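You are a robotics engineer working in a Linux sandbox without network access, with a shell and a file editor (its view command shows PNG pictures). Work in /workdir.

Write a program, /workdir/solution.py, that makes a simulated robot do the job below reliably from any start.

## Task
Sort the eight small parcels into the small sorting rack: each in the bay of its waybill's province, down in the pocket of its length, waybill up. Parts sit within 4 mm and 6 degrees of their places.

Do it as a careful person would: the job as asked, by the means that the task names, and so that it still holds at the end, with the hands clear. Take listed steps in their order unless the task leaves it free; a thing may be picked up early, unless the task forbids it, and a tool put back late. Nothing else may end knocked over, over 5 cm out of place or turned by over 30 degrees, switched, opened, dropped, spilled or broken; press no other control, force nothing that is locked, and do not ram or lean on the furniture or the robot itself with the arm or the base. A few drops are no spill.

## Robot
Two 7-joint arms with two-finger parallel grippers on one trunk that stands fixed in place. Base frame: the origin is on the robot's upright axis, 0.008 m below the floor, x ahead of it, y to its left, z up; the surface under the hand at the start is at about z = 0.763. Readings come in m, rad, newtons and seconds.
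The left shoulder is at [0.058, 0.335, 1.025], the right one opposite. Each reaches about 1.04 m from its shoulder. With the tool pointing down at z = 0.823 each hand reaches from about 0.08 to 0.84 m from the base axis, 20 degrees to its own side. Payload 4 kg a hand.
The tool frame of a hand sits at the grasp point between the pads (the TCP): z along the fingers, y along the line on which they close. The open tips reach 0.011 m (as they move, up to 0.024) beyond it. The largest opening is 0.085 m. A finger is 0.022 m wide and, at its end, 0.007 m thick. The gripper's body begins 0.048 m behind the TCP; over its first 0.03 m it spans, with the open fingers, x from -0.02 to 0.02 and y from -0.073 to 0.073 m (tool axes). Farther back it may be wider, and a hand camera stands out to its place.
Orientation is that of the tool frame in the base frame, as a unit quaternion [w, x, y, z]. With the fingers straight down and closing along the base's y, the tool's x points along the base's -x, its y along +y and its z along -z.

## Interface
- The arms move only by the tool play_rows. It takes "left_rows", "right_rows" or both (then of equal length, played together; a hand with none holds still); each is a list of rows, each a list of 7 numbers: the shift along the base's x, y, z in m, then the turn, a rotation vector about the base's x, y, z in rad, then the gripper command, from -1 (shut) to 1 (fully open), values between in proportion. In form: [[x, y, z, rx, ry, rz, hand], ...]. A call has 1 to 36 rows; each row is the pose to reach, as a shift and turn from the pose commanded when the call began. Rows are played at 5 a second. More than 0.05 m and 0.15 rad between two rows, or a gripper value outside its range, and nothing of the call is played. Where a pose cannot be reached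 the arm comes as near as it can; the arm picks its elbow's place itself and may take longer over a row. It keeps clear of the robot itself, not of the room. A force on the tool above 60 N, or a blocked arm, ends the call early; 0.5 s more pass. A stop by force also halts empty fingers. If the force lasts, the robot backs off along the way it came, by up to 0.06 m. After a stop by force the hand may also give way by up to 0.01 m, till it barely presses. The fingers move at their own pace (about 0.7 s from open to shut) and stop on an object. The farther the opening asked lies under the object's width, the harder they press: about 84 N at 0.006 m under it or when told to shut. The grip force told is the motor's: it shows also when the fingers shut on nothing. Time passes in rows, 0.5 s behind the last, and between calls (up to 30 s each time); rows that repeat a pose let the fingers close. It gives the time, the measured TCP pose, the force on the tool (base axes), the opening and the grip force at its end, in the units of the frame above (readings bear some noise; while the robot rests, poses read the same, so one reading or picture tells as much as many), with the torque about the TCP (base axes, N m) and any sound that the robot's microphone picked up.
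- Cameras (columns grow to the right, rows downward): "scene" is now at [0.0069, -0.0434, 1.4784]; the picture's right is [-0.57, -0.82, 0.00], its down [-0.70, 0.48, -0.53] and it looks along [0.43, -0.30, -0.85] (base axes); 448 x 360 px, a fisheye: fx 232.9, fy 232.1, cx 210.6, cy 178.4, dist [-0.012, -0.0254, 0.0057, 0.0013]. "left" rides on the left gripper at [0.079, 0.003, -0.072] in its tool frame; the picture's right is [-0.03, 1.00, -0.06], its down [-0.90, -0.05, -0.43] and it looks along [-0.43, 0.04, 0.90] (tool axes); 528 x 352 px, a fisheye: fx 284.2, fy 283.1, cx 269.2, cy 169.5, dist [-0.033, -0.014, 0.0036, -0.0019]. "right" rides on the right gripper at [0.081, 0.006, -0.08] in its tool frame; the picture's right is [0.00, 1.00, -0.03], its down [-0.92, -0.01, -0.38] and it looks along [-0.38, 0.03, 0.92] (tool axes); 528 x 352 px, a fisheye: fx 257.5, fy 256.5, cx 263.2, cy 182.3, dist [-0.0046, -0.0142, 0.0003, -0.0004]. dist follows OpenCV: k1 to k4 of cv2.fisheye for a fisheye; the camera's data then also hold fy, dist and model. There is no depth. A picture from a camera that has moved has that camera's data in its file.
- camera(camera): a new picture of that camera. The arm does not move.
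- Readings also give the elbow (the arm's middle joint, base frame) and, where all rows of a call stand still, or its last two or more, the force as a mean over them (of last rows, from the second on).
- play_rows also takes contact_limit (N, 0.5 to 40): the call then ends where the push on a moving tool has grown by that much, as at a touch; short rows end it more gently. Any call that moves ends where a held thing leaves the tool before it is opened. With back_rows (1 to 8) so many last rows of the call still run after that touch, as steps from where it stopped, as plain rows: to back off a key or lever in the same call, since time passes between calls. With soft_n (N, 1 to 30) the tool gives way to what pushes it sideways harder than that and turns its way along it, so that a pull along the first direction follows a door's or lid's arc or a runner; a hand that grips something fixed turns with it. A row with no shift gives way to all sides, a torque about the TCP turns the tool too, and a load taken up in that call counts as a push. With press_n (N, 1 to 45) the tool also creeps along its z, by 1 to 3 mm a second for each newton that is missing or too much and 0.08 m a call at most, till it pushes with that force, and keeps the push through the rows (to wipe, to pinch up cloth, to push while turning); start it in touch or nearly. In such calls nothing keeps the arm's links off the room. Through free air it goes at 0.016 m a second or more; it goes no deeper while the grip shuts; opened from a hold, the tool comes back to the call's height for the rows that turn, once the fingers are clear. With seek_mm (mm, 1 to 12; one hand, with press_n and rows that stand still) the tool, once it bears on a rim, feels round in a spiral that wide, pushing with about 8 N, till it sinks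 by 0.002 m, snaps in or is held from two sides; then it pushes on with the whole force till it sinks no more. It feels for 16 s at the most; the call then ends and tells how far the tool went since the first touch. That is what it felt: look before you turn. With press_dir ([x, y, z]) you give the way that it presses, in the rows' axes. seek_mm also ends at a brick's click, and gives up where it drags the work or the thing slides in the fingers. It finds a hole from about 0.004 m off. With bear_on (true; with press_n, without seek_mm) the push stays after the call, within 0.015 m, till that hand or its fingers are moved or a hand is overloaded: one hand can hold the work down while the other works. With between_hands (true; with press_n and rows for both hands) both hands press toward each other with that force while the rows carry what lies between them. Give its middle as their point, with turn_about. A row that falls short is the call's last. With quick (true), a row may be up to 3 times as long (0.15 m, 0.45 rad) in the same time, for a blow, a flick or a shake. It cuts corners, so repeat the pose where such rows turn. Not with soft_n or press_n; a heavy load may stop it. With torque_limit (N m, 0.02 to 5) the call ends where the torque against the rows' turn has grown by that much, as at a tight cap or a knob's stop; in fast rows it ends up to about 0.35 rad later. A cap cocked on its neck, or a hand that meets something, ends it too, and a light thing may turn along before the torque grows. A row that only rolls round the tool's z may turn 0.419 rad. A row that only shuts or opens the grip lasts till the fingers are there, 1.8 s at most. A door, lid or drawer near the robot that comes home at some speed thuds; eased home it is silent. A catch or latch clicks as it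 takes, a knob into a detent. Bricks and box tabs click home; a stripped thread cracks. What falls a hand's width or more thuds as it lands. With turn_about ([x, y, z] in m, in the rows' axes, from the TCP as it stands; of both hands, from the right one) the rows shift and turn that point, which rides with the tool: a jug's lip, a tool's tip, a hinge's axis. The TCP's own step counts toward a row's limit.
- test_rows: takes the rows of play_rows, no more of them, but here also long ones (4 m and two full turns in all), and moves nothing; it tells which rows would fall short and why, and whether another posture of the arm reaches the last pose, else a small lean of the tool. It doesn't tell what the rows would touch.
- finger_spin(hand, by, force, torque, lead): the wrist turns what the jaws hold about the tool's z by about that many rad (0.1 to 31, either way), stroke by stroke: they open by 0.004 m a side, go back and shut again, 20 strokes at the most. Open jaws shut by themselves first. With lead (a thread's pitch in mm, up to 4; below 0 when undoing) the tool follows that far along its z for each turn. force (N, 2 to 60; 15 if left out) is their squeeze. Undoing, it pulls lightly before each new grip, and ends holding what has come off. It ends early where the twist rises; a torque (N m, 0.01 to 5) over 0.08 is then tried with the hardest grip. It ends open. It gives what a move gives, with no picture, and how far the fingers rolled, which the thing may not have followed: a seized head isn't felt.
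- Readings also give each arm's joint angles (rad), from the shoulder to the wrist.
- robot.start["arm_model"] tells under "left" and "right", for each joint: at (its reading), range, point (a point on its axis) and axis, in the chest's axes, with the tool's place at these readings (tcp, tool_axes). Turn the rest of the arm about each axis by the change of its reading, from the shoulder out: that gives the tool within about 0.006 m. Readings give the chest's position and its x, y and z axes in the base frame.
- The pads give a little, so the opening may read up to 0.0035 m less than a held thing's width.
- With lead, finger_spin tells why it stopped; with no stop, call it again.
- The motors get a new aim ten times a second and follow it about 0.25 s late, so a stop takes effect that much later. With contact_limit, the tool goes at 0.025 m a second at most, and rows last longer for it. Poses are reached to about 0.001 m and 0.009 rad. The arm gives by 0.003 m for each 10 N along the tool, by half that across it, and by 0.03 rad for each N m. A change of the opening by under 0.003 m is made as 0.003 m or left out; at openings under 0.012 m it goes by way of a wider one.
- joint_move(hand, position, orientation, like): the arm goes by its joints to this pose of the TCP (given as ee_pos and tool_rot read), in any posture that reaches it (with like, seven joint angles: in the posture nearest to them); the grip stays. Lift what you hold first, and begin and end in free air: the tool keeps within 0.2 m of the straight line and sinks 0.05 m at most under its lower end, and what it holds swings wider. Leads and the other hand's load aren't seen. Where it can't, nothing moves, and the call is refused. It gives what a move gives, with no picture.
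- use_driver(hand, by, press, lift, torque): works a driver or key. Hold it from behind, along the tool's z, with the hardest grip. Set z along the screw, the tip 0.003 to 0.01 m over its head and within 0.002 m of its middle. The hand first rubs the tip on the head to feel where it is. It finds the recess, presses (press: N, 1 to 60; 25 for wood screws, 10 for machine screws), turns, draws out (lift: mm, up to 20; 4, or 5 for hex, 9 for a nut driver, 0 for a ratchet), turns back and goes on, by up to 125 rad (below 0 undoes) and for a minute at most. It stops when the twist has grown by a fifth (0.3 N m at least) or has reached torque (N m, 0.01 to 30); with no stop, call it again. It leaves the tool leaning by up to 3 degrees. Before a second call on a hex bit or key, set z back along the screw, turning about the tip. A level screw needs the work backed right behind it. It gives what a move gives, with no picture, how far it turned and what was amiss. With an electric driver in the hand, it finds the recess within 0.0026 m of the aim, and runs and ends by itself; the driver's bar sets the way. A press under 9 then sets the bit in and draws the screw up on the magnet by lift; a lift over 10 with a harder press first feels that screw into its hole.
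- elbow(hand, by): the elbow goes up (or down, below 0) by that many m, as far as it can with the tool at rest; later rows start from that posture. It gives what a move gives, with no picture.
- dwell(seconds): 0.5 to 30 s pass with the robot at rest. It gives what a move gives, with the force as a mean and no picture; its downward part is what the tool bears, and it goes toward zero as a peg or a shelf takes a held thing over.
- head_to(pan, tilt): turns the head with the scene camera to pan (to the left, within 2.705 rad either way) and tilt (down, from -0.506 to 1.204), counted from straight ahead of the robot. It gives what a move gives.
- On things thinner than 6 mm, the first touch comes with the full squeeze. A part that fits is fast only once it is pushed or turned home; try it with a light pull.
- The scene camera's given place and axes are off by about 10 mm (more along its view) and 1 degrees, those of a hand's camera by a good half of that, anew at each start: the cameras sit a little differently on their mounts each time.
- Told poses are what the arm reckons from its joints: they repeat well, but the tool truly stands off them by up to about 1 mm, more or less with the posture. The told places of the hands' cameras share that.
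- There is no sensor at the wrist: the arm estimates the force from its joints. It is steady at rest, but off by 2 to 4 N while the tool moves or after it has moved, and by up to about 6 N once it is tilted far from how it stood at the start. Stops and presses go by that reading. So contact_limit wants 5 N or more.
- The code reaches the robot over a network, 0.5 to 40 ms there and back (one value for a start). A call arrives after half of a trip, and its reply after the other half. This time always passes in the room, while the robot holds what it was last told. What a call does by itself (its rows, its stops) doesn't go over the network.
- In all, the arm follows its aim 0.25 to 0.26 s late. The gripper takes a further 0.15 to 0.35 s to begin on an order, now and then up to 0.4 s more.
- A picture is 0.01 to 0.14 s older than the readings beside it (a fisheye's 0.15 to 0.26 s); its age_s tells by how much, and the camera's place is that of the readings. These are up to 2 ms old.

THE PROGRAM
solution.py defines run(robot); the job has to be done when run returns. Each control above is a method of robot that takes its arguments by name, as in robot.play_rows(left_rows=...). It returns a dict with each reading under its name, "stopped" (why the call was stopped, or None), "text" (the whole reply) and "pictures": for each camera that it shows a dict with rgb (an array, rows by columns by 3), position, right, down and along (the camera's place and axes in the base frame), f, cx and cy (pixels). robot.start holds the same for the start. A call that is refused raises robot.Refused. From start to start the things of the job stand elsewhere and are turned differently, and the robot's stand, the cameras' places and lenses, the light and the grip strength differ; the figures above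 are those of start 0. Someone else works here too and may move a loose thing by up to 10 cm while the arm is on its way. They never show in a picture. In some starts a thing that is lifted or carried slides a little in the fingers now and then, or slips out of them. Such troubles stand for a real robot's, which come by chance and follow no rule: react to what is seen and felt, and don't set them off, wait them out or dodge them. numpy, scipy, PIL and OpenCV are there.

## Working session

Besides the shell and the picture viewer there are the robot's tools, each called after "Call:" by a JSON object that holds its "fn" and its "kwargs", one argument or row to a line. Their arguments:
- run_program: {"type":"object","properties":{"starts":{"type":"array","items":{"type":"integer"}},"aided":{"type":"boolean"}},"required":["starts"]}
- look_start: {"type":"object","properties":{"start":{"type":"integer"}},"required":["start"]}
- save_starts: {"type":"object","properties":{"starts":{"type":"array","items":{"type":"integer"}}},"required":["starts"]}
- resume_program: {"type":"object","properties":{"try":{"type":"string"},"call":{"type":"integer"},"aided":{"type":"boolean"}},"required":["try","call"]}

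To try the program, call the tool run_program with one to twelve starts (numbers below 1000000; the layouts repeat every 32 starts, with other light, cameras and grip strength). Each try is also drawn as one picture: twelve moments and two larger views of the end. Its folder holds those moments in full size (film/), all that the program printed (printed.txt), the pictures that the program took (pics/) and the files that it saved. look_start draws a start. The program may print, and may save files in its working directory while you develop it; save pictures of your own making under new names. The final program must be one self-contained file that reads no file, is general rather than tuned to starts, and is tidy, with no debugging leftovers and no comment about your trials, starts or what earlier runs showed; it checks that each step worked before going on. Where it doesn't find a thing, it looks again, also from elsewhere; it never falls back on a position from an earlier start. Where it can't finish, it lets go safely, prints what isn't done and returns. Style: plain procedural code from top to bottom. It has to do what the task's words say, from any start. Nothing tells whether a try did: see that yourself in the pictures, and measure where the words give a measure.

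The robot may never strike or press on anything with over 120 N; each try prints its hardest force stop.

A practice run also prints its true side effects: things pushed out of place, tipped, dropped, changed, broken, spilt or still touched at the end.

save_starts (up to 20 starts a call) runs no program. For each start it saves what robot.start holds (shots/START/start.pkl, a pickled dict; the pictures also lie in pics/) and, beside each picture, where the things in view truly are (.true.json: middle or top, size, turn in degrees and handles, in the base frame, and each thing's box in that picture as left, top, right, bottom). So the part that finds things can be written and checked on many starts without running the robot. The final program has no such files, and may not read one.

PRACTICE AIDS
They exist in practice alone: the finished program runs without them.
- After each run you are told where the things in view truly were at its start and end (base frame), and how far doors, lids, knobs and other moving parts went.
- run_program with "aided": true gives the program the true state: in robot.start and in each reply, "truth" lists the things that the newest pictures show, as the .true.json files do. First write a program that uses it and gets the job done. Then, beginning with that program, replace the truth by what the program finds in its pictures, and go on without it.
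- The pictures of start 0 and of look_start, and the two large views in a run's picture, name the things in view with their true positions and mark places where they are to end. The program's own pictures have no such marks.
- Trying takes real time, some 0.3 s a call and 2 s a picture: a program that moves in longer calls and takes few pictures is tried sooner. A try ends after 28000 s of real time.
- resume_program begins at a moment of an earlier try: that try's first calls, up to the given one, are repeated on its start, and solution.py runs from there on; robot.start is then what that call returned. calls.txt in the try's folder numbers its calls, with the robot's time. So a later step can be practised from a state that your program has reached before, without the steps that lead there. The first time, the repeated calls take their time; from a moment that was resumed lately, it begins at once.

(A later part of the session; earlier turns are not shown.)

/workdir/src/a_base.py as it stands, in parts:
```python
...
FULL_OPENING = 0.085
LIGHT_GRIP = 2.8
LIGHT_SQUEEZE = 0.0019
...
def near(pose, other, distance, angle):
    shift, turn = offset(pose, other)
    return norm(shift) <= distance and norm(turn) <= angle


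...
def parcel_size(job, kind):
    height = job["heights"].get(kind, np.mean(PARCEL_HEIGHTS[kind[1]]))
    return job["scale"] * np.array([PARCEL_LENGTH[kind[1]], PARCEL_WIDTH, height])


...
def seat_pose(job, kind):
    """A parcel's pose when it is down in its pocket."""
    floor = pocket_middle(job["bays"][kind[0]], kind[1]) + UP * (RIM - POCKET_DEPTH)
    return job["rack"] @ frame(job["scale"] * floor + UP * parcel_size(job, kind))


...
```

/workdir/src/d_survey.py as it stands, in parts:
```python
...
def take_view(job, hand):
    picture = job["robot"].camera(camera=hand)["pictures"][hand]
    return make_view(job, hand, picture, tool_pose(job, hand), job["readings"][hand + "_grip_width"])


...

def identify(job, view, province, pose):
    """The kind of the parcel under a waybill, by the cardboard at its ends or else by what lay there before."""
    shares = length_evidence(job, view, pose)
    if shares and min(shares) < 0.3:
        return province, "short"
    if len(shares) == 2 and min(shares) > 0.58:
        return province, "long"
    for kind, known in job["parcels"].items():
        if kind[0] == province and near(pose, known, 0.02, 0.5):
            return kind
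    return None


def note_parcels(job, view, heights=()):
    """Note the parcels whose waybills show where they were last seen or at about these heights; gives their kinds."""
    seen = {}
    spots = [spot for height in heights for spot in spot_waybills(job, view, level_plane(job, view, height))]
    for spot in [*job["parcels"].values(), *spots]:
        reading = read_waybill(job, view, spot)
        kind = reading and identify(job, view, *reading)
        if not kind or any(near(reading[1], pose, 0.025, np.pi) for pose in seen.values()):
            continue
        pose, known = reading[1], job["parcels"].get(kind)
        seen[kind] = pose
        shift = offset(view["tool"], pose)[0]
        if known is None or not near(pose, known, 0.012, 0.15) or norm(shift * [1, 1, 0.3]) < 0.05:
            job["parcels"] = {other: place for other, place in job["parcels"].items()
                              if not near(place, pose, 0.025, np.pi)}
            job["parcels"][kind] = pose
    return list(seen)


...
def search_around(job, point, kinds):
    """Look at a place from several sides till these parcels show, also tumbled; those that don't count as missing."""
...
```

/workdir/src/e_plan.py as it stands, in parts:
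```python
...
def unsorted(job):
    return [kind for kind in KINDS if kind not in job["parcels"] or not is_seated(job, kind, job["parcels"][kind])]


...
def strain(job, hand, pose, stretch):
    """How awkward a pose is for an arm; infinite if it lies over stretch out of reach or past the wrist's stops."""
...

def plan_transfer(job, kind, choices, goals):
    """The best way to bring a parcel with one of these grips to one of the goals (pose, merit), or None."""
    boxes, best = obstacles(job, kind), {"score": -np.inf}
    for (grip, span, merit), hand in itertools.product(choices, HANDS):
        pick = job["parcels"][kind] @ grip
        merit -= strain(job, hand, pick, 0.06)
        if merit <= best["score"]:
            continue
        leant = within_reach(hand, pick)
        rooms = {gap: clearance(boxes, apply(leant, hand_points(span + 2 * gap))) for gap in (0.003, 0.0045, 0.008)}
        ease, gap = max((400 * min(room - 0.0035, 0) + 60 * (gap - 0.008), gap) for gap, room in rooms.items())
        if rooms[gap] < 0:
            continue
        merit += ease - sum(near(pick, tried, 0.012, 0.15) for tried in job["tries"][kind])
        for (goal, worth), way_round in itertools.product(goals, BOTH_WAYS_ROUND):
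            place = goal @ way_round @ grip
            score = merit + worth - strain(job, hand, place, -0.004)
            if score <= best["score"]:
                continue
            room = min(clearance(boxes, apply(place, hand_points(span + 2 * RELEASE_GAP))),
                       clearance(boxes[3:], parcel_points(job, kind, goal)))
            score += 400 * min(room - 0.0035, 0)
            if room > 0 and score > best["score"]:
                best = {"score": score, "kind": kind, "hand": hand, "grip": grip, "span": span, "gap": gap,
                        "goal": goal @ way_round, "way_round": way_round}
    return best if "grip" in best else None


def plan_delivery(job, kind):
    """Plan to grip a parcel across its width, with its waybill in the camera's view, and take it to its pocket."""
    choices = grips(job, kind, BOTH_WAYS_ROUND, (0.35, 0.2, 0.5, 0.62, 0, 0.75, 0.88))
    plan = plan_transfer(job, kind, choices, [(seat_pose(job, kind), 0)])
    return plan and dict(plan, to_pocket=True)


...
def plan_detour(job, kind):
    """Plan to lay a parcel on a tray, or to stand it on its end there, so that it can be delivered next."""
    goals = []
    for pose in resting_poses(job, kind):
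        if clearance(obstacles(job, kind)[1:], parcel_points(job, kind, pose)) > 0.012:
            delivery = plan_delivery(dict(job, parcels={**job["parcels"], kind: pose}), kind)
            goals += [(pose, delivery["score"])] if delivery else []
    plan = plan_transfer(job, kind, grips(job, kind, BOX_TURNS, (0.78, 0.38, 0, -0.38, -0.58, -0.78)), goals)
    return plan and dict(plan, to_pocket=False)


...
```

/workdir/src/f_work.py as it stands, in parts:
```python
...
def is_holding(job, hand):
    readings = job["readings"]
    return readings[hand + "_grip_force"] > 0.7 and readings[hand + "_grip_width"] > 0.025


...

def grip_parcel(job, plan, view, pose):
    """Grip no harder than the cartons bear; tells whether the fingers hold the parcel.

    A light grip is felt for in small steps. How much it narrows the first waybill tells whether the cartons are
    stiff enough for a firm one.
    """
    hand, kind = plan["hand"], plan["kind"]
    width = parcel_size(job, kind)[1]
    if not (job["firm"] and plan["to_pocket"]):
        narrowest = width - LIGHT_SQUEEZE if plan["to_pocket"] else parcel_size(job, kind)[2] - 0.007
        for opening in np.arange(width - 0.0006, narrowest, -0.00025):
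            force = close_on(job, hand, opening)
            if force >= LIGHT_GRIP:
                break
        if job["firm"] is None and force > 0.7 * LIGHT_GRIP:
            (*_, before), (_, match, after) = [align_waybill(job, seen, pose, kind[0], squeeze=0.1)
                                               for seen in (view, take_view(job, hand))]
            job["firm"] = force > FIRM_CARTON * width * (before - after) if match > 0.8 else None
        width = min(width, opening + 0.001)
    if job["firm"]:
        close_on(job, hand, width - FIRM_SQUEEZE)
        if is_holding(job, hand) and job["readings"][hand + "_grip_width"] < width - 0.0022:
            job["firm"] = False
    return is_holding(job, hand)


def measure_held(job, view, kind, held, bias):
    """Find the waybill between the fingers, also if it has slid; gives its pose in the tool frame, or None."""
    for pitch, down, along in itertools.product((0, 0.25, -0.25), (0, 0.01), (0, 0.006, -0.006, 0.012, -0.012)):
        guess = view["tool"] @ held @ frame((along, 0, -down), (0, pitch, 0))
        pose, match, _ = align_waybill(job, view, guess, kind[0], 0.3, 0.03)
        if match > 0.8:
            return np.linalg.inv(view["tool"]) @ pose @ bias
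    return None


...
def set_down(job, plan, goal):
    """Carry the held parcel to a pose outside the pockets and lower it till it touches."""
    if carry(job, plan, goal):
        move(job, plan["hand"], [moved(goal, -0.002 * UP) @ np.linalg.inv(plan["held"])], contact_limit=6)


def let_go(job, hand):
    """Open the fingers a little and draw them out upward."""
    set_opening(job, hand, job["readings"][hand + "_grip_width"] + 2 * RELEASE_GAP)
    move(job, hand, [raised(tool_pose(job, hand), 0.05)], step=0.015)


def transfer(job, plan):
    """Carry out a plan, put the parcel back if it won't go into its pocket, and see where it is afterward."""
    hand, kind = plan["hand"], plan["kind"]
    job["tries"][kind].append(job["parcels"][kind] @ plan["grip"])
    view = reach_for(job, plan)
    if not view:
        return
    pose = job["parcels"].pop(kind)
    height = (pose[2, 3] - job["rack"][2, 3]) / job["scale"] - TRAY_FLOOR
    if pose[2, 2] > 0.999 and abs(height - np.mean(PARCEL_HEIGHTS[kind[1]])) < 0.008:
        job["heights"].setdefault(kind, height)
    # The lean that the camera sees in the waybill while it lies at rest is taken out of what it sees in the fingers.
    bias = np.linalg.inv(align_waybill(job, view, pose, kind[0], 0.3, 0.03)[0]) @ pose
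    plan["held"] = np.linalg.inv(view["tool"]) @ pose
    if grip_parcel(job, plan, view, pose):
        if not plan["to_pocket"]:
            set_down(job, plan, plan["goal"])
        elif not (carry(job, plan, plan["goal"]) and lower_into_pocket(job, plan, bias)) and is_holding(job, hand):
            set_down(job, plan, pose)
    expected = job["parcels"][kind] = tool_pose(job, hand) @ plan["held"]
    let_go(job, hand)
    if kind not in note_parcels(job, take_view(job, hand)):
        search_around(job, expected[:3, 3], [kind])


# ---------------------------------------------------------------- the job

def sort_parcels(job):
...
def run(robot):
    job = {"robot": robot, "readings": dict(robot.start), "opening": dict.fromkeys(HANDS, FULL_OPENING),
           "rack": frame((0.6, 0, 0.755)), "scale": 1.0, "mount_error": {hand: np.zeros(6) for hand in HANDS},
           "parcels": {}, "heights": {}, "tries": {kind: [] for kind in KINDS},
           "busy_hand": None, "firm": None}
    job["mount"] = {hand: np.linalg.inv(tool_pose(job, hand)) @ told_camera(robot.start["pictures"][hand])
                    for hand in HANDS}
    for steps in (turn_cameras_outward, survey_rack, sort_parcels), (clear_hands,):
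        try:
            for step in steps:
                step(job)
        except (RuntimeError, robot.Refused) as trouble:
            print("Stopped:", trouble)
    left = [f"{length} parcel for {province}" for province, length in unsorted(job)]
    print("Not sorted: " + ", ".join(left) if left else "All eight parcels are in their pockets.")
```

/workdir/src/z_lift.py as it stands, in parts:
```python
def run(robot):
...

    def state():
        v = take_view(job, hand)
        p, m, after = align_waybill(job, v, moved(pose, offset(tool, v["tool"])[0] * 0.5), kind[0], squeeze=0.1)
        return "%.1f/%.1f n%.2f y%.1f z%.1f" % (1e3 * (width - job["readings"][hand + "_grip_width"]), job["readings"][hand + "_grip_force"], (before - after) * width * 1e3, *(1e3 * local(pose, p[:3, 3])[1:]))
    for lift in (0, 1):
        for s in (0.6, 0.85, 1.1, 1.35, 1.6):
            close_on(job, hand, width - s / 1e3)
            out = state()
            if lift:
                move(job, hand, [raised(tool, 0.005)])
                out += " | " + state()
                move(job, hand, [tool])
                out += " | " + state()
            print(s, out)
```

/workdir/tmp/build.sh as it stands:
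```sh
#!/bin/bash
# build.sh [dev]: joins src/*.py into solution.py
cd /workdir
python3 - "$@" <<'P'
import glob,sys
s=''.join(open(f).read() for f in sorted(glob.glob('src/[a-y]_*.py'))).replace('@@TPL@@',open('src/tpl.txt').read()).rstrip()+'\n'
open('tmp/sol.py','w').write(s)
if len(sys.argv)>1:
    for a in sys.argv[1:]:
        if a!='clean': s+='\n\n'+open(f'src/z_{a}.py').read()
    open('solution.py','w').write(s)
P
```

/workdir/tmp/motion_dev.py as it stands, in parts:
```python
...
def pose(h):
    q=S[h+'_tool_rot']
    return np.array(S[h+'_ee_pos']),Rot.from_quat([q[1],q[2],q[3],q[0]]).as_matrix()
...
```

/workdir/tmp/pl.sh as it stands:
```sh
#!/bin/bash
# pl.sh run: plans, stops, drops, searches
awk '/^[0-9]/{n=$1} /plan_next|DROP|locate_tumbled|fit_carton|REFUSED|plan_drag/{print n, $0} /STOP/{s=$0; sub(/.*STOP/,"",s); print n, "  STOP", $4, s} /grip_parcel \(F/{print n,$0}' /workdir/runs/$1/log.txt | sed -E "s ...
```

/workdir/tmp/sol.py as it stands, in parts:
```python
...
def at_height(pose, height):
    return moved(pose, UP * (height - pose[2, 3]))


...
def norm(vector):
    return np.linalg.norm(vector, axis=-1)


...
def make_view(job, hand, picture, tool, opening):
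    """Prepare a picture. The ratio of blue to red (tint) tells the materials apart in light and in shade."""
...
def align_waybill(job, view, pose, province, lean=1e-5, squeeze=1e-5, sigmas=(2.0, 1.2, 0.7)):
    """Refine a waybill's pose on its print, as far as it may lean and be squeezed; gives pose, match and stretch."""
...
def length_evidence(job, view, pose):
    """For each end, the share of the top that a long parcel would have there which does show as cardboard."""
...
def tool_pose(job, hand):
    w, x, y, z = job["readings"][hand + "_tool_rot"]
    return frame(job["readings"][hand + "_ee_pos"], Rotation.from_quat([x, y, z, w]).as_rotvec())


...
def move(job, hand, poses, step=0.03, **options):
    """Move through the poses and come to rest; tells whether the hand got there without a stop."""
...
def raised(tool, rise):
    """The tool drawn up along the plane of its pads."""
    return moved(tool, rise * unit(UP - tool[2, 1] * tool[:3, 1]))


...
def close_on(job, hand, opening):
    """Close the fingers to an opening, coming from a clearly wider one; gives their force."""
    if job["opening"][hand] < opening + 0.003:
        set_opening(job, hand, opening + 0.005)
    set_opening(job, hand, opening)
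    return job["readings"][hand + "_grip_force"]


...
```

Call:
{"fn": "resume_program", "kwargs": {
  "try": "023_start30",
  "call": 183,
  "aided": true
}}

```text
start 30: the program ran to its end; ended at 371 s after 50 calls; force stops 0; side effects: small shandong long is still touched; picture: runs/024_start30/film.png
truly, at the start (base frame, m): long small parcel middle [0.676, -0.527, 0.784], turned -70.0 degrees; short small parcel middle [0.552, -0.553, 0.787], turned -79.0 degrees; short small parcel middle [0.673, -0.43, 0.785], turned -83.0 degrees; long small parcel middle [0.576, 0.133, 0.782], turned 94.0 degrees; short small parcel middle [0.717, 0.131, 0.788], turned 100.0 degrees; long small parcel middle [0.537, -0.457, 0.783], turned -104.0 degrees; long small parcel middle [0.716, 0.237, 0.785], turned -82.0 degrees; short small parcel middle [0.575, 0.235, 0.786], turned 57.0 degrees; green post tray middle [0.64, 0.189, 0.766], turned -84.0 degrees; small sorting rack middle [0.616, -0.138, 0.798], turned -93.0 degrees; grey post tray middle [0.599, -0.497, 0.766], turned -83.0 degrees
truly, at the end (base frame, m): long small parcel middle [0.707, -0.187, 0.842], turned -93.0 degrees; short small parcel middle [0.533, -0.089, 0.798], turned -93.0 degrees; short small parcel middle [0.698, -0.098, 0.843], turned -93.0 degrees; long small parcel middle [0.578, 0.134, 0.782], turned 94.0 degrees; short small parcel middle [0.523, -0.26, 0.799], turned 87.0 degrees; long small parcel middle [0.719, -0.016, 0.841], turned -94.0 degrees; long small parcel middle [0.716, 0.237, 0.785], turned -82.0 degrees; short small parcel middle [0.575, 0.235, 0.786], turned 57.0 degrees; green post tray middle [0.64, 0.189, 0.766], turned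 -84.0 degrees; small sorting rack middle [0.616, -0.138, 0.798], turned -93.0 degrees
0.6 0.0/0.5 n-0.00 y0.3 z0.5
0.85 0.3/2.7 n0.51 y0.0 z0.2
1.1 0.0/2.4 n-0.00 y0.0 z0.1
1.35 0.3/3.0 n0.51 y0.0 z0.1
1.6 0.9/3.2 n0.85 y0.1 z0.1
0.6 0.0/0.0 n-0.05 y0.1 z-0.0 | 0.0/0.7 n-0.01 y0.0 z0.4 | 0.0/0.2 n-0.13 y-0.3 z0.1
0.85 0.3/2.8 n0.23 y-0.3 z0.3 | 0.9/1.6 n0.64 y-0.2 z0.7 | 0.0/3.9 n0.04 y-0.1 z0.2
1.1 0.3/4.4 n0.18 y0.4 z0.1 | 0.9/1.6 n0.71 y0.8 z0.3 | 0.9/1.4 n0.68 y-0.1 z0.4
1.35 0.3/2.8 n0.20 y-0.1 z0.3 | 0.9/1.3 n0.60 y0.0 z0.5 | 0.0/4.3 n0.05 y-0.1 z0.3
1.6 0.3/3.3 n0.50 y-0.1 z0.3 | 0.9/1.3 n0.63 y0.6 z1.7 | 0.9/1.6 n0.71 y-0.2 z0.1
```

```bash
cd /workdir && python3 - <<'E'
p='src/z_lift.py';s=open(p).read()
i=s.index("    def state")
s=s[:i]+'''    def state():
        r = robot.camera(camera=hand)
        v = make_view(job, hand, r["pictures"][hand], tool_pose(job, hand), job["readings"][hand + "_grip_width"])
        t = min(r["truth"], key=lambda t: norm(t["centre"] - pose[:3, 3]))
        p, m, after = align_waybill(job, v, at_height(pose, t["foot_top_z"][1]), kind[0], squeeze=0.1)
        return "%.1f/%.1f n%.2f z%.0f t%d Fz%.1f" % (1e3 * (width - job["readings"][hand + "_grip_width"]), job["readings"][hand + "_grip_force"], (before - after) * width * 1e3, 1e3 * (t["foot_top_z"][1] - pose[2, 3]), t["tilt"], job["readings"][hand + "_force"][2])
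    for s in (0.85, 1.1, 1.35, 1.6, 1.85):
        close_on(job, hand, width - s / 1e3)
        out = state()
        move(job, hand, [raised(tool, 0.012)])
        out += " | " + state()
        job["readings"].update(robot.dwell(seconds=4))
        out += " | " + state()
        move(job, hand, [tool])
        print(s, out)
'''
open(p,'w').write(s)
E
tmp/build.sh lift
```

```text
(no output)
```

Call:
{"fn": "resume_program", "kwargs": {
  "try": "023_start30",
  "call": 183,
  "aided": true
}}

```text
start 30: the program ran to its end; ended at 382 s after 40 calls; force stops 0; side effects: small shandong long is still touched; picture: runs/025_start30/film.png
truly, at the start (base frame, m): long small parcel middle [0.676, -0.527, 0.784], turned -70.0 degrees; short small parcel middle [0.552, -0.553, 0.787], turned -79.0 degrees; short small parcel middle [0.673, -0.43, 0.785], turned -83.0 degrees; long small parcel middle [0.576, 0.133, 0.782], turned 94.0 degrees; short small parcel middle [0.717, 0.131, 0.788], turned 100.0 degrees; long small parcel middle [0.537, -0.457, 0.783], turned -104.0 degrees; long small parcel middle [0.716, 0.237, 0.785], turned -82.0 degrees; short small parcel middle [0.575, 0.235, 0.786], turned 57.0 degrees; green post tray middle [0.64, 0.189, 0.766], turned -84.0 degrees; small sorting rack middle [0.616, -0.138, 0.798], turned -93.0 degrees; grey post tray middle [0.599, -0.497, 0.766], turned -83.0 degrees
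truly, at the end (base frame, m): long small parcel middle [0.707, -0.187, 0.842], turned -93.0 degrees; short small parcel middle [0.533, -0.089, 0.798], turned -93.0 degrees; short small parcel middle [0.698, -0.098, 0.843], turned -93.0 degrees; long small parcel middle [0.576, 0.134, 0.782], turned 94.0 degrees; long small parcel middle [0.719, -0.016, 0.841], turned -94.0 degrees; long small parcel middle [0.716, 0.237, 0.785], turned -82.0 degrees; short small parcel middle [0.575, 0.234, 0.786], turned 57.0 degrees; green post tray middle [0.64, 0.189, 0.766], turned -84.0 degrees; small sorting rack middle [0.616, -0.138, 0.798], turned -93.0 degrees
0.85 0.3/2.8 n0.31 z-2 t0 Fz1.6 | 0.9/1.2 n0.08 z2 t1 Fz-5.1 | 0.9/1.0 n0.04 z-0 t1 Fz-4.3
1.1 0.3/2.4 n-0.05 z-2 t0 Fz0.4 | 0.0/2.6 n-0.13 z-2 t0 Fz2.6 | 0.0/2.4 n-0.12 z-2 t0 Fz3.5
1.35 0.9/2.4 n0.36 z-2 t0 Fz1.4 | 0.9/1.7 n0.67 z4 t0 Fz-4.1 | 0.9/1.8 n-0.41 z6 t2 Fz-4.2
1.6 0.9/3.3 n0.46 z-2 t0 Fz3.5 | 0.9/2.5 n0.61 z6 t0 Fz-2.3 | 0.9/2.0 n0.38 z7 t1 Fz-2.2
1.85 1.2/4.4 n0.90 z-2 t0 Fz1.8 | 1.2/4.2 n0.88 z7 t1 Fz-5.2 | 1.2/3.1 n0.88 z7 t1 Fz-5.2
```

```bash
cd /workdir && for r in runs/01[3-9]* runs/020*; do echo "== $r"; cut -c1-420 $r/printed.txt | head -14; done 2>/dev/null | cut -c1-420 | head -90
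```

```text
== runs/013_start2
W 0.053099999999999994
0.6 (0.5, 0.9, None, 0.0) None
1.0 (0.5, 0.2, None, 0.0) None
1.4 (0.5, 0.5, None, -0.1) None
1.7 (1.6, 2.2, None, 0.2) (1.6, 2.1, None, -1.6)
2.0 (1.3, 1.7, None, -0.8) (1.3, 1.5, None, -2.0)
2.3 (1.6, 4.3, None, -0.3) (1.6, 3.1, None, -1.6)
2.6 (2.0, 4.8, None, 0.0) None
2.9 (2.3, 6.2, None, 0.1) None
3.3 (2.3, 5.5, None, 0.2) None
3.8 (2.7, 6.0, None, -0.1) None
4.4 (3.4, 7.1, None, -0.2) None
5 (3.8, 6.6, None, -0.4) None
6 (4.9, 7.0, None, 0.2) None
== runs/014_start2
1.6 (1.1, 2.5, None, 116.3)
   -2.8 0.0 117.8
2.6 (2.6, 0.1, 'stopped in row 3 (right hand): the held thing left the tool; the commanded pose is now the measured one', 119.6)
   -3.6 0.1 120.9
2.6 (2.6, 0.1, None, 122.4)
   -3.6 0.0 123.7
2.6 (2.6, 0.1, None, 125.0)
   -3.6 0.0 126.5
3.6 (3.6, 0.0, None, 128.0)
   -3.6 0.1 129.3
3.6 (3.6, 0.0, None, 130.8)
   -3.6 0.2 132.3
3.6 (3.6, 0.1, None, 133.6)
   -3.6 0.1 135.1
== runs/015_start2
4.55 1.6/1.1/2.5 2/1.5/4.2 2.3/1.5/5.5 2.6/1.8/5.4 2.6/1.8/5.9 3/2.2/6.0 3.6/2.2/6.2 4.2/3.3/6.9 5/3.3/7.0 6/4.7/7.0 7/5.8/7.8crack
16 1.6/0.8/2.7 2/1.1/4.6 2.3/1.5/6.4 2.6/1.5/7.1 2.6/1.5/7.8 3/1.5/7.7 3.6/2.2/8.3 4.2/3.3/8.6 5/-4.6/1.1!crack
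3 1.6/1.1/2.3 1.6/2.6/6.8 1.6/1.5/1.2 1.6/1.5/0.6 1.9/1.1/0.5 1.9/1.8/2.9 1.9/1.5/1.0 1.9/1.5/1.1 2.2/1.8/3.3 2.2/1.8/2.2 2.2/1.5/1.4 2.6/1.8/3.6 2.6/2.9/7.3 3/2.6/4.0 3.6/2.9/5.9
== runs/016_start2
[(-20, '-20.5/0.0'), (-19, '-20.5/0.0'), (-18, '-18.0/0.1'), (-17, '-18.0/0.1'), (-16, '-18.0/0.1'), (-14.6, '-14.7/0.1'), (-13, '-14.7/0.0'), (-11, '-11.8/0.1'), (-8.5, '-8.6/0.1'), (-9.5, '-8.6/0.0'), (-11, '-11.8/0.1'), (-7, '-7.9/0.1')]
-6 -6.4 4.3
-7 -6.4 3.9
-8 -9.7 3.5
(-1.05, 2) -1.8/0.0>1.5/6.0 -1.4/0.1>2.9/6.5 -1.8/0.0>2.2/1.0 -1.0/0.0>2.2/0.7 -1.0/0.1>1.8/0.7 -1.0/0.0>1.8/1.3 -1.0/0.1>1.8/0.1 -1.4/0.1>1.8/0.4 -1.4/0.2>1.8/0.3 -1.4/0.1>1.8/0.1 -1.4/0.1>1.8/0.1 -1.4/0.0>1.8/0.0 -1.4/0.1>1.8/0.1 -1.4/0.1>1.8/0.1 -1.4/0.1>1.8/0.1 -1.4/0.1>1.8/0.0 -1.4/0.1>1.8/0.1 -1.4/0.1>1.8/0.1 -1.4/0.0>1.8/0.0 -1.4/0.0>1.8/0.1
(-0.05, 3) -0.3/0.3>1.8/8.0 -0.3/0.0>1.8/8.1 -0.3/0.1>1.8/7.9 -0.3/0.0>1.8/7.5 -0.3/0.0>1.8/8.1 -0.3/0.0>1.8/7.4 -0.3/0.0>1.8/7.7 -0.3/0.1>1.8/7.8 -0.3/0.0>1.8/8.2 -0.3/0.1>1.8/7.5 -0.3/0.0>1.8/7.3 -0.3/0.0>1.8/7.7 -0.3/0.1>1.8/7.6 -0.3/0.0>1.8/7.4 -0.3/0.1>1.8/7.9 -0.3/0.0>1.8/7.5 -0.3/0.0>1.8/8.0 -0.3/0.1>1.8/7.8 -0.3/0.1>1.8/7.8 -0.3/0.1>1.8/7.9
(-1.65, 1.4) -2.1/0.0>0.8/1.4 -2.1/0.0>1.1/3.8 -1.8/0.1>1.1/2.6 -2.1/0.1>0.8/1.5 -2.1/0.0>1.1/3.6 -1.8/0.1>1.1/2.0 -2.1/0.0>0.8/1.4 -2.1/0.1>1.1/3.7 -1.8/0.1>1.1/2.5 -2.1/0.1>0.8/1.5 -2.1/0.0>1.1/3.8 -1.8/0.1>1.1/2.7 -2.1/0.2>0.8/1.1 -2.1/0.1>1.1/3.6 -1.8/0.0>1.1/2.5 -2.1/0.1>2.2/7.3 -1.4/0.0>1.5/1.3 -1.8/0.1>1.1/0.7 -1.8/0.0>1.1/0.5 -1.8/0.1>1.1/1.1
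== runs/017_start2
(-2.7, 0.35, 3.4) 0.0 first [-0.3  0. ] [0.8 0.2] second 2.1600000000000024 5.060000000000002 [ 5.9  6.2  7.2 21.4  0.1  0.1  0.1  0.1  0.   0.   0.1  0.   0.1  0.1  0.1  0.   0.   0.   0.   0.1  0.1  0.1  0.1  0.1  0.1  0.   0.1  0.2  0.   0.1  0.   0.1  0.   0.1  0.1  0.1  0.   0.   0.1
  0.   0.   0.1  0.   0.   0.1  0.1  0.1  0.1  0.1  0. ]
(-2.3, 0.75, 3.8) 0.0 first [-0.  0.] [0.8 0.8] second 2.860000000000001 7.16 [ 8.7 34.3  0.   0.   0.   0.2  0.1  0.   0.1  0.   0.1  0.1  0.   0.   0.   0.1  0.1  0.1  0.1  0.1  0.   0.   0.   0.   0.   0.1  0.1  0.   0.   0.1  0.1  0.1  0.1  0.2  0.1  0.1  0.   0.   0.
  0.1  0.1  0.   0.1  0.   0.1  0.1  0.   0.   0.1  0.1]
(-3.3, -0.25, 2.8) 0.0 first [-1.  0.] [-0.   0.1] second 1.7600000000000047 10.059999999999999 [ 7.   6.4  6.6  7.   6.2 18.2  0.   0.   0.1  0.1  0.   0.   0.   0.1  0.1  0.   0.1  0.   0.1  0.   0.1  0.1  0.1  0.1  0.   0.1  0.   0.1  0.   0.   0.1  0.1  0.1  0.   0.1  0.1  0.1  0.   0.
  0.1  0.3  0.1  0.   0.2  0.1  0.   0.   0.1  0.   0.1]
== runs/018_start2
['stopped', 'text', 'taken', 'pictures'] ['stopped', 'text', 'every row is in reach', 'pictures']
== runs/019_start2
== runs/020_start2
[(31.3, 64.0), (24.8, 78.1), (24.8, 77.5)]
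(26.599999999999998, 0.0) (25.2, 13.8)
```

```bash
cd /workdir && python3 - <<'E'
p='src/a_base.py';s=open(p).read()
i=s.index("LIGHT_GRIP");j=s.index("RELEASE_GAP")
s=s[:i]+'''TOUCH_FORCE, LIGHT_GRIP, SURE_GRIP = 1.2, 2.4, 5.0
LIGHT_SQUEEZE, FIRM_SQUEEZE = 0.0022, 0.0038  # how far under a parcel's width the fingers may be told to close
'''+s[j:]
open(p,'w').write(s)

p='src/e_plan.py';s=open(p).read()
s=s.replace("def plan_transfer(job, kind, choices, goals):","def plan_transfer(job, kind, choices, goals, stretch):").replace("strain(job, hand, pick, 0.06)","strain(job, hand, pick, stretch)")
s=s.replace("[(seat_pose(job, kind), 0)])","[(seat_pose(job, kind), 0)], 0.002)").replace("-0.58, -0.78)), goals)","-0.58, -0.78)), goals, 0.06)")
open(p,'w').write(s)

p='src/f_work.py';s=open(p).read()
i=s.index("def grip_parcel");j=s.index("def measure_held")
s=s[:i]+'''def grip_lightly(job, plan, view, pose):
    """Feel for a light grip in small steps. How far it narrows the first waybill tells whether the cartons are soft."""
    hand, kind = plan["hand"], plan["kind"]
    _, width, height = parcel_size(job, kind)
    openings = (width - 0.0006, width - LIGHT_SQUEEZE) if pose[2, 2] > 0.999 else (width + 0.0015, height - 0.007)
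    touches, views = 0, [view]
    for opening in np.arange(*openings, -0.00025):
        force = close_on(job, hand, opening)
        touches += touches > 0 or force > TOUCH_FORCE
        if touches and job["firm"] is None:
            views.append(take_view(job, hand))
        if force > (SURE_GRIP if touches < 3 else LIGHT_GRIP + 0.5 * min(job["slips"], 2) if touches < 5 else 1.7):
            break
    if job["firm"] is None and touches:
        _, matches, widths = zip(*[align_waybill(job, seen, pose, kind[0], squeeze=0.1) for seen in views])
        if min(matches) > 0.8:
            job["firm"] = width * (widths[0] - min(widths)) < max(0.0004, 0.000125 * force)


def grip_parcel(job, plan, view, pose):
    """Grip soft cartons lightly and stiff ones firmly; tells whether the fingers hold the parcel."""
    hand, width = plan["hand"], plan["span"]
    if not (job["firm"] and plan["to_pocket"]):
        grip_lightly(job, plan, view, pose)
    if not plan["to_pocket"]:
        width = job["readings"][hand + "_grip_width"]
    if job["firm"]:
        close_on(job, hand, width - FIRM_SQUEEZE)
        job["firm"] = not is_holding(job, hand) or job["readings"][hand + "_grip_width"] > width - FIRM_SQUEEZE / 2
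    return is_holding(job, hand)


'''+s[j:]
s=s.replace('''            set_down(job, plan, pose)
    expected = job["parcels"][kind] = tool_pose(job, hand) @ plan["held"]
    let_go(job, hand)
    if kind not in note_parcels(job, take_view(job, hand)):
        search_around(job, expected[:3, 3], [kind])
''','''            set_down(job, plan, pose)
        job["slips"] += not is_holding(job, hand)
    expected = job["parcels"][kind] = tool_pose(job, hand) @ plan["held"]
    let_go(job, hand)
    if kind not in note_parcels(job, take_view(job, hand)):
        search_around(job, expected[:3, 3], [kind])
    if kind not in job["parcels"]:
        search_around(job, pose[:3, 3], [kind])
''')
s=s.replace('''"busy_hand": None, "firm": None}''','''"busy_hand": None, "firm": None, "slips": 0}''')
open(p,'w').write(s)

p='src/d_survey.py';s=open(p).read()
i=s.index("def identify");j=s.index("def note_parcels")
s=s[:i]+'''def identify(job, view, province, pose):
    """The kind of the parcel under a waybill, by the cardboard at its ends or else by what lay there before."""
    before = next((kind for kind, known in job["parcels"].items()
                   if kind[0] == province and near(pose, known, 0.02, 0.5)), None)
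    if before and before not in unsorted(job):
        return before
    shares = length_evidence(job, view, pose)
    if shares and min(shares) < 0.3:
        return province, "short"
    if len(shares) == 2 and min(shares) > 0.58:
        return province, "long"
    return before


'''+s[j:]
open(p,'w').write(s)
E
tmp/build.sh log drop; cd tmp; timeout 560 python3 t4.py | grep -E ">|o|s[0-9]|g[0-9]|[rl][345][0-9]| [1-9] [0-9.]+$"
```

```text
7  r20 r20 r20 r20 l11g4 l20 l20 l28 0 1.5
10  r20s0 r20 r20 r28 r20 r20 r20 l20 0 1.3
15  r20 r20 l20 l20 l20 l28 r20g3r2.6 r20 0 2.0
18  r20 r20 r20 r20 r20 l20 l20 l35 0 1.7
19  r20 r20 r20 r20g3 r20 r20 r20 l20 0 1.0
20  r20 r20 r20 l20 l20 l20 l20 r35 0 1.1
26  r20 r20 r28 l20 l20 l20 l20 l35 0 1.6
28  r20 r20 r20 r20 l20 l20 l11g4r2.4 l20 0 1.6
30  r20 r20 r20 r20 r20 r20 l20 l42o19 0 1.7
```

Call:
{"fn": "run_program", "kwargs": {
  "starts": [22,23,24,25],
  "aided": true
}}

```text
start 22: the program ran to its end; ended at 1086 s after 448 calls; force stops 0; side effects: none; picture: runs/026_start22/film.png
truly, at the start (base frame, m): long small parcel middle [0.488, 0.358, 0.782], turned -103.0 degrees; short small parcel middle [0.684, -0.236, 0.785], turned -140.0 degrees; short small parcel middle [0.551, -0.332, 0.783], turned 87.0 degrees; long small parcel middle [0.692, -0.33, 0.78], turned 114.0 degrees; short small parcel middle [0.5, 0.473, 0.786], turned 106.0 degrees; long small parcel middle [0.535, -0.224, 0.781], turned -1.0 degrees; long small parcel middle [0.645, 0.444, 0.783], turned -75.0 degrees; short small parcel middle [0.619, 0.343, 0.784], turned 119.0 degrees; small sorting rack middle [0.56, 0.068, 0.795], turned -92.0 degrees; green post tray middle [0.551, 0.404, 0.765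], turned -102.0 degrees; grey post tray middle [0.615, -0.273, 0.765], turned -89.0 degrees
truly, at the end (base frame, m): long small parcel middle [0.647, 0.024, 0.835], turned -92.0 degrees; short small parcel middle [0.483, 0.112, 0.795], turned -92.0 degrees; short small parcel middle [0.6, -0.117, 0.784], turned -102.0 degrees; long small parcel middle [0.494, 0.029, 0.79], turned 88.0 degrees; short small parcel middle [0.477, -0.048, 0.796], turned 88.0 degrees; long small parcel middle [0.653, 0.184, 0.834], turned -92.0 degrees; long small parcel middle [0.499, 0.188, 0.793], turned -92.0 degrees; short small parcel middle [0.63, -0.054, 0.837], turned 88.0 degrees; green post tray middle [0.551, 0.404, 0.765], turned -102.0 degrees; grey post tray middle [0.616, -0.273, 0.765], turned -89.0 degrees
Not sorted: short parcel for JIANGSU

start 23: the program ran to its end; ended at 1089 s after 581 calls; force stops 0; side effects: none; picture: runs/026_start23/film.png
truly, at the start (base frame, m): long small parcel middle [0.575, 0.27, 0.784], turned 96.0 degrees; short small parcel middle [0.53, -0.313, 0.787], turned -64.0 degrees; short small parcel middle [0.679, -0.418, 0.785], turned 147.0 degrees; long small parcel middle [0.667, -0.328, 0.782], turned -91.0 degrees; short small parcel middle [0.542, 0.188, 0.788], turned -78.0 degrees; long small parcel middle [0.521, -0.411, 0.783], turned 94.0 degrees; long small parcel middle [0.684, 0.168, 0.785], turned -93.0 degrees; short small parcel middle [0.689, 0.282, 0.786], turned -146.0 degrees; small sorting rack middle [0.573, -0.081, 0.796], turned -90.0 degrees; grey post tray middle [0.635, 0.227, 0.767], turned -93.0 degrees; green post tray middle [0.591, -0.375, 0.767], turned -91.0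 degrees
truly, at the end (base frame, m): long small parcel middle [0.661, -0.12, 0.837], turned 90.0 degrees; short small parcel middle [0.495, -0.04, 0.796], turned -90.0 degrees; short small parcel middle [0.647, -0.039, 0.838], turned 90.0 degrees; long small parcel middle [0.51, -0.121, 0.791], turned -90.0 degrees; short small parcel middle [0.495, -0.199, 0.797], turned -89.0 degrees; long small parcel middle [0.661, 0.038, 0.836], turned -89.0 degrees; long small parcel middle [0.508, 0.036, 0.794], turned -90.0 degrees; short small parcel middle [0.647, -0.199, 0.839], turned -89.0 degrees; green post tray middle [0.592, -0.375, 0.767], turned -91.0 degrees; grey post tray middle [0.635, 0.227, 0.767], turned -93.0 degrees
All eight parcels are in their pockets.

start 24: the program ran to its end; ended at 837 s after 387 calls; force stops 0; side effects: none; picture: runs/026_start24/film.png
truly, at the start (base frame, m): long small parcel middle [0.558, -0.425, 0.775], turned -36.0 degrees; short small parcel middle [0.516, 0.272, 0.778], turned -131.0 degrees; short small parcel middle [0.672, -0.415, 0.776], turned -35.0 degrees; long small parcel middle [0.665, 0.293, 0.773], turned 61.0 degrees; short small parcel middle [0.674, 0.194, 0.779], turned 150.0 degrees; long small parcel middle [0.536, 0.163, 0.774], turned 111.0 degrees; long small parcel middle [0.696, -0.505, 0.776], turned 151.0 degrees; short small parcel middle [0.524, -0.534, 0.777], turned 91.0 degrees; small sorting rack middle [0.603, -0.09, 0.787], turned -82.0 degrees; green post tray middle [0.614, 0.235, 0.759], turned 102.0 degrees; grey post tray middle [0.617, -0.468, 0.759], turned 99.0 degrees
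truly, at the end (base frame, m): long small parcel middle [0.693, -0.117, 0.827], turned -82.0 degrees; short small parcel middle [0.521, -0.061, 0.787], turned -82.0 degrees; short small parcel middle [0.668, -0.041, 0.828], turned 98.0 degrees; long small parcel middle [0.547, -0.138, 0.782], turned 98.0 degrees; short small parcel middle [0.542, -0.214, 0.788], turned 98.0 degrees; long small parcel middle [0.63, 0.092, 0.777], turned -25.0 degrees; long small parcel middle [0.524, 0.015, 0.785], turned 98.0 degrees; short small parcel middle [0.689, -0.193, 0.829], turned 98.0 degrees; grey post tray middle [0.617, -0.469, 0.759], turned 99.0 degrees; green post tray middle [0.614, 0.236, 0.759], turned 102.0 degrees
Not sorted: long parcel for JIANGSU, long parcel for SHANDONG

start 25: the program ran to its end; ended at 1036 s after 581 calls; force stops 0; side effects: none; picture: runs/026_start25/film.png
truly, at the start (base frame, m): long small parcel middle [0.632, -0.444, 0.769], turned -74.0 degrees; short small parcel middle [0.76, 0.271, 0.772], turned 85.0 degrees; short small parcel middle [0.638, -0.344, 0.77], turned -86.0 degrees; long small parcel middle [0.766, 0.186, 0.767], turned 85.0 degrees; short small parcel middle [0.782, -0.447, 0.773], turned 89.0 degrees; long small parcel middle [0.633, 0.298, 0.768], turned 95.0 degrees; long small parcel middle [0.764, -0.372, 0.77], turned -79.0 degrees; short small parcel middle [0.624, 0.202, 0.771], turned -128.0 degrees; green post tray middle [0.694, -0.412, 0.751], turned -88.0 degrees; small sorting rack middle [0.639, -0.059, 0.783], turned -95.0 degrees; grey post tray middle [0.692, 0.246, 0.751], turned -90.0 degrees
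truly, at the end (base frame, m): long small parcel middle [0.727, -0.11, 0.825], turned -95.0 degrees; short small parcel middle [0.562, -0.01, 0.783], turned 85.0 degrees; short small parcel middle [0.719, -0.025, 0.826], turned -94.0 degrees; long small parcel middle [0.569, -0.095, 0.778], turned 85.0 degrees; short small parcel middle [0.546, -0.173, 0.784], turned 84.0 degrees; long small parcel middle [0.741, 0.055, 0.824], turned -95.0 degrees; long small parcel middle [0.584, 0.07, 0.781], turned -96.0 degrees; short small parcel middle [0.706, -0.188, 0.827], turned -96.0 degrees; green post tray middle [0.694, -0.412, 0.751], turned -88.0 degrees
All eight parcels are in their pockets.
```

```bash
cd /workdir && sed -i 's/| cut -c1-170/| grep -vE "grip \\[0 0 -?[0-9]\\] parcel \\[.* 0 0\\] pick" | cut -c1-150/' tmp/pl.sh; for s in 22 24; do echo == $s; tmp/pl.sh 026_start$s; done
```

```text
== 22
60 DROP JIAs 0.7
75 fit_carton [600.6 -111.8 775.9 -2.4 0.9 99.6] 0.4936314247731011
75 locate_tumbled [600.4 -108.1 754.5 -2.4 0.9 -170.4]
84 DROP HENs -0.7
100 fit_carton [458.8 -102.5 797.4 76.4 -35.4 100.7] 0.3658720202886691
100 locate_tumbled [457.6 -88.2 778.2 76.4 -35.4 -169.3]
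100 HENs right False -2.29 grip [38 0 -24] parcel [458 -88 778 76 -35 -169] pick [84 -9 9] place [-91 45 0]
164 fit_carton [646 -260.4 808 -120.5 89.6 151.4] 0.4130335340600205
164 locate_tumbled [670 -261.2 807.9 -120.5 89.6 -118.6]
164 HENs right False -1.39 grip [-38 0 -24] parcel [670 -261 808 -120 90 -119] pick [-2 22 0] place [89 22 0]
196 STOP move<set_down<transfer<sort_parcels  4  contact
203 HENs right -1.24 grip [-19 0 -5] parcel [644 -240 808 -18 90 -107] pick [88 -40 0] place [-2 50 0]
235 STOP move<lower_into_pocket<transfer<sort_parcels  4  contact
248 DROP ZHEs 0.0
255 ZHEs left -0.02 grip [0 0 -4] parcel [617 303 816 -160 -5 9] pick [23 15 -9] place [-2 20 0]
298 DROP HENl 0.7
348 DROP JIAl 0.0
373 None
386 fit_carton [513.9 603.8 865 -31 -30.2 -37.1] 0.21818308439609985
386 locate_tumbled None
397 fit_carton [600.9 -111.8 777.4 -2.5 0.1 -79.8] 0.5495252088321578
397 locate_tumbled [601 -108 756 -2.5 0.1 -169.8]
397 None
410 fit_carton [514.5 605.9 864.1 -29.5 -27.1 -38.2] 0.20307206634316505
410 locate_tumbled None
421 fit_carton [601.3 -111.7 777.5 -3.3 -0.6 -78.2] 0.5510807603579553
421 locate_tumbled [601.8 -107.3 756.2 -3.3 -0.6 -168.2]
421 None
436 fit_carton [389.3 366.2 845.5 95.6 -1.5 162 ] 0.14120023269688728
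436 locate_tumbled None
447 fit_carton [601.4 -111.5 777.7 -2.8 -1.1 -77.7] 0.5630326354606963
447 locate_tumbled [602.1 -106.9 756.5 -2.8 -1.1 -167.7]
== 24
61 DROP ZHEl 0.7
76 DROP ZHEs 0.0
108 STOP move<carry<carry<transfer<sort_parcels  4  the held thing left the tool
146 DROP SHAs -0.7
196 DROP JIAs -0.7
212 DROP HENs 0.0
227 STOP move<carry<carry<transfer<sort_parcels  5  the held thing left the tool
257 DROP JIAl 0.0
273 fit_carton [626.2 106 774.5 -169 -0.5 84.4] 0.6414327132590645
273 locate_tumbled [625.6 107.8 755.4 -169 -0.5 174.4]
281 DROP SHAl -0.7
296 STOP move<carry<carry<transfer<sort_parcels  5  the held thing left the tool
334 STOP move<lower_into_pocket<transfer<sort_parcels  2  contact
343 None
356 fit_carton [630.2 82.8 775.2 -176.9 -1.7 113.7] 0.4784927780789728
356 locate_tumbled [630.1 75.1 757.6 -176.9 -1.7 -156.3]
356 None
362 JIAl left -3.39 gap 0.0045 grip [40 0 14] parcel [627 113 779 -174 2 4] pick [9 30 -5] place [8 29 0]
374 fit_carton [629.3 92.4 774.5 2.7 1.6 -89.7] 0.6305598755998474
374 locate_tumbled [628.5 112.5 778.1 -176.7 -0.1 90 ]
374 None
386 fit_carton [630.4 91.4 775.2 -177.7 -2.7 88.3] 0.3997183552997214
386 locate_tumbled [629.6 91.9 756.9 -177.7 -2.7 178.3]
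```

```bash
cd /workdir && for s in 23 25; do echo == $s; tmp/pl.sh 026_start$s; done
```

```text
== 23
81 DROP JIAs 0.7
94 JIAs right -0.42 grip [0 0 -3] parcel [628 -405 823 -119 30 1] pick [61 30 -1] place [0 0 0]
121 DROP SHAl 0.7
136 DROP JIAl 0.0
151 fit_carton [527.7 -301.1 803.1 19.5 -20.3 83.6] 0.5054365526363732
151 locate_tumbled [534.9 -300.9 784.6 19.5 -20.3 173.6]
151 JIAl right False -2.6 grip [52 0 -29] parcel [535 -301 785 20 -20 174] pick [14 -25 -7] place [-91 45 0]
287 STOP move<carry<carry<set_down<transfer<sort_parcels  5  the held thing left the tool
300 fit_carton [535.6 -301.9 804.2 -159.9 22.5 -83.3] 0.5092580764614432
300 locate_tumbled [539.5 -318.6 808.3 -160.3 21.9 -89.1]
300 JIAl right False -2.61 gap 0.0045 grip [-63 0 -20] parcel [540 -319 808 -160 22 -89] pick [19 -23 -1] place [-1 45 0]
424 STOP move<set_down<transfer<sort_parcels  3  contact
437 fit_carton [629.5 -383.2 816.1 -111.4 -88 24.9] 0.47835688853169334
437 locate_tumbled [627.5 -402.3 817.7 -85.1 89.3 5.9]
437 JIAl right -1.6 grip [0 0 1] parcel [628 -402 818 -85 89 6] pick [-91 -39 0] place [0 50 0]
517 DROP ZHEs 0.0
554 DROP SHAs 0.7
561 SHAs right -0.0 grip [0 0 -4] parcel [502 -5 868 11 2 -7] pick [13 18 -7] place [0 20 0]
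578 None
== 25
59 STOP set_opening<close_on<grip_lightly<grip_parcel<transfer<sort_parcels  3  the held thing left the tool
63 DROP JIAs 0.0
67 STOP move<set_down<transfer<sort_parcels  3  contact
112 DROP ZHEl 0.0
180 DROP JIAl -0.7
195 fit_carton [652.6 301.2 772.6 -13.3 0.4 -87.3] 0.7275151168228562
195 locate_tumbled [657.6 320.2 776.9 166.6 -0.1 89.7]
195 JIAl left False -3.51 grip [0 25 -21] parcel [658 320 777 167 0 90] pick [-13 -22 0] place [-1 68 0]
344 STOP move<set_down<transfer<sort_parcels  4  contact
357 fit_carton [722.1 249.2 804.8 92.9 -88.4 -5.2] 0.5158352431075393
357 locate_tumbled [742.6 248.3 804.8 92.9 -88.4 84.8]
357 JIAl left False -1.34 grip [55 0 -21] parcel [743 248 805 93 -88 85] pick [-2 22 -2] place [-91 22 0]
507 JIAl left -0.31 grip [0 0 2] parcel [676 243 816 53 35 1] pick [52 -15 1] place [-5 20 0]
533 DROP SHAl 0.0
540 SHAl left -0.4 grip [0 0 4] parcel [626 40 862 176 24 -2] pick [-5 44 2] place [-5 20 0]
575 None
```

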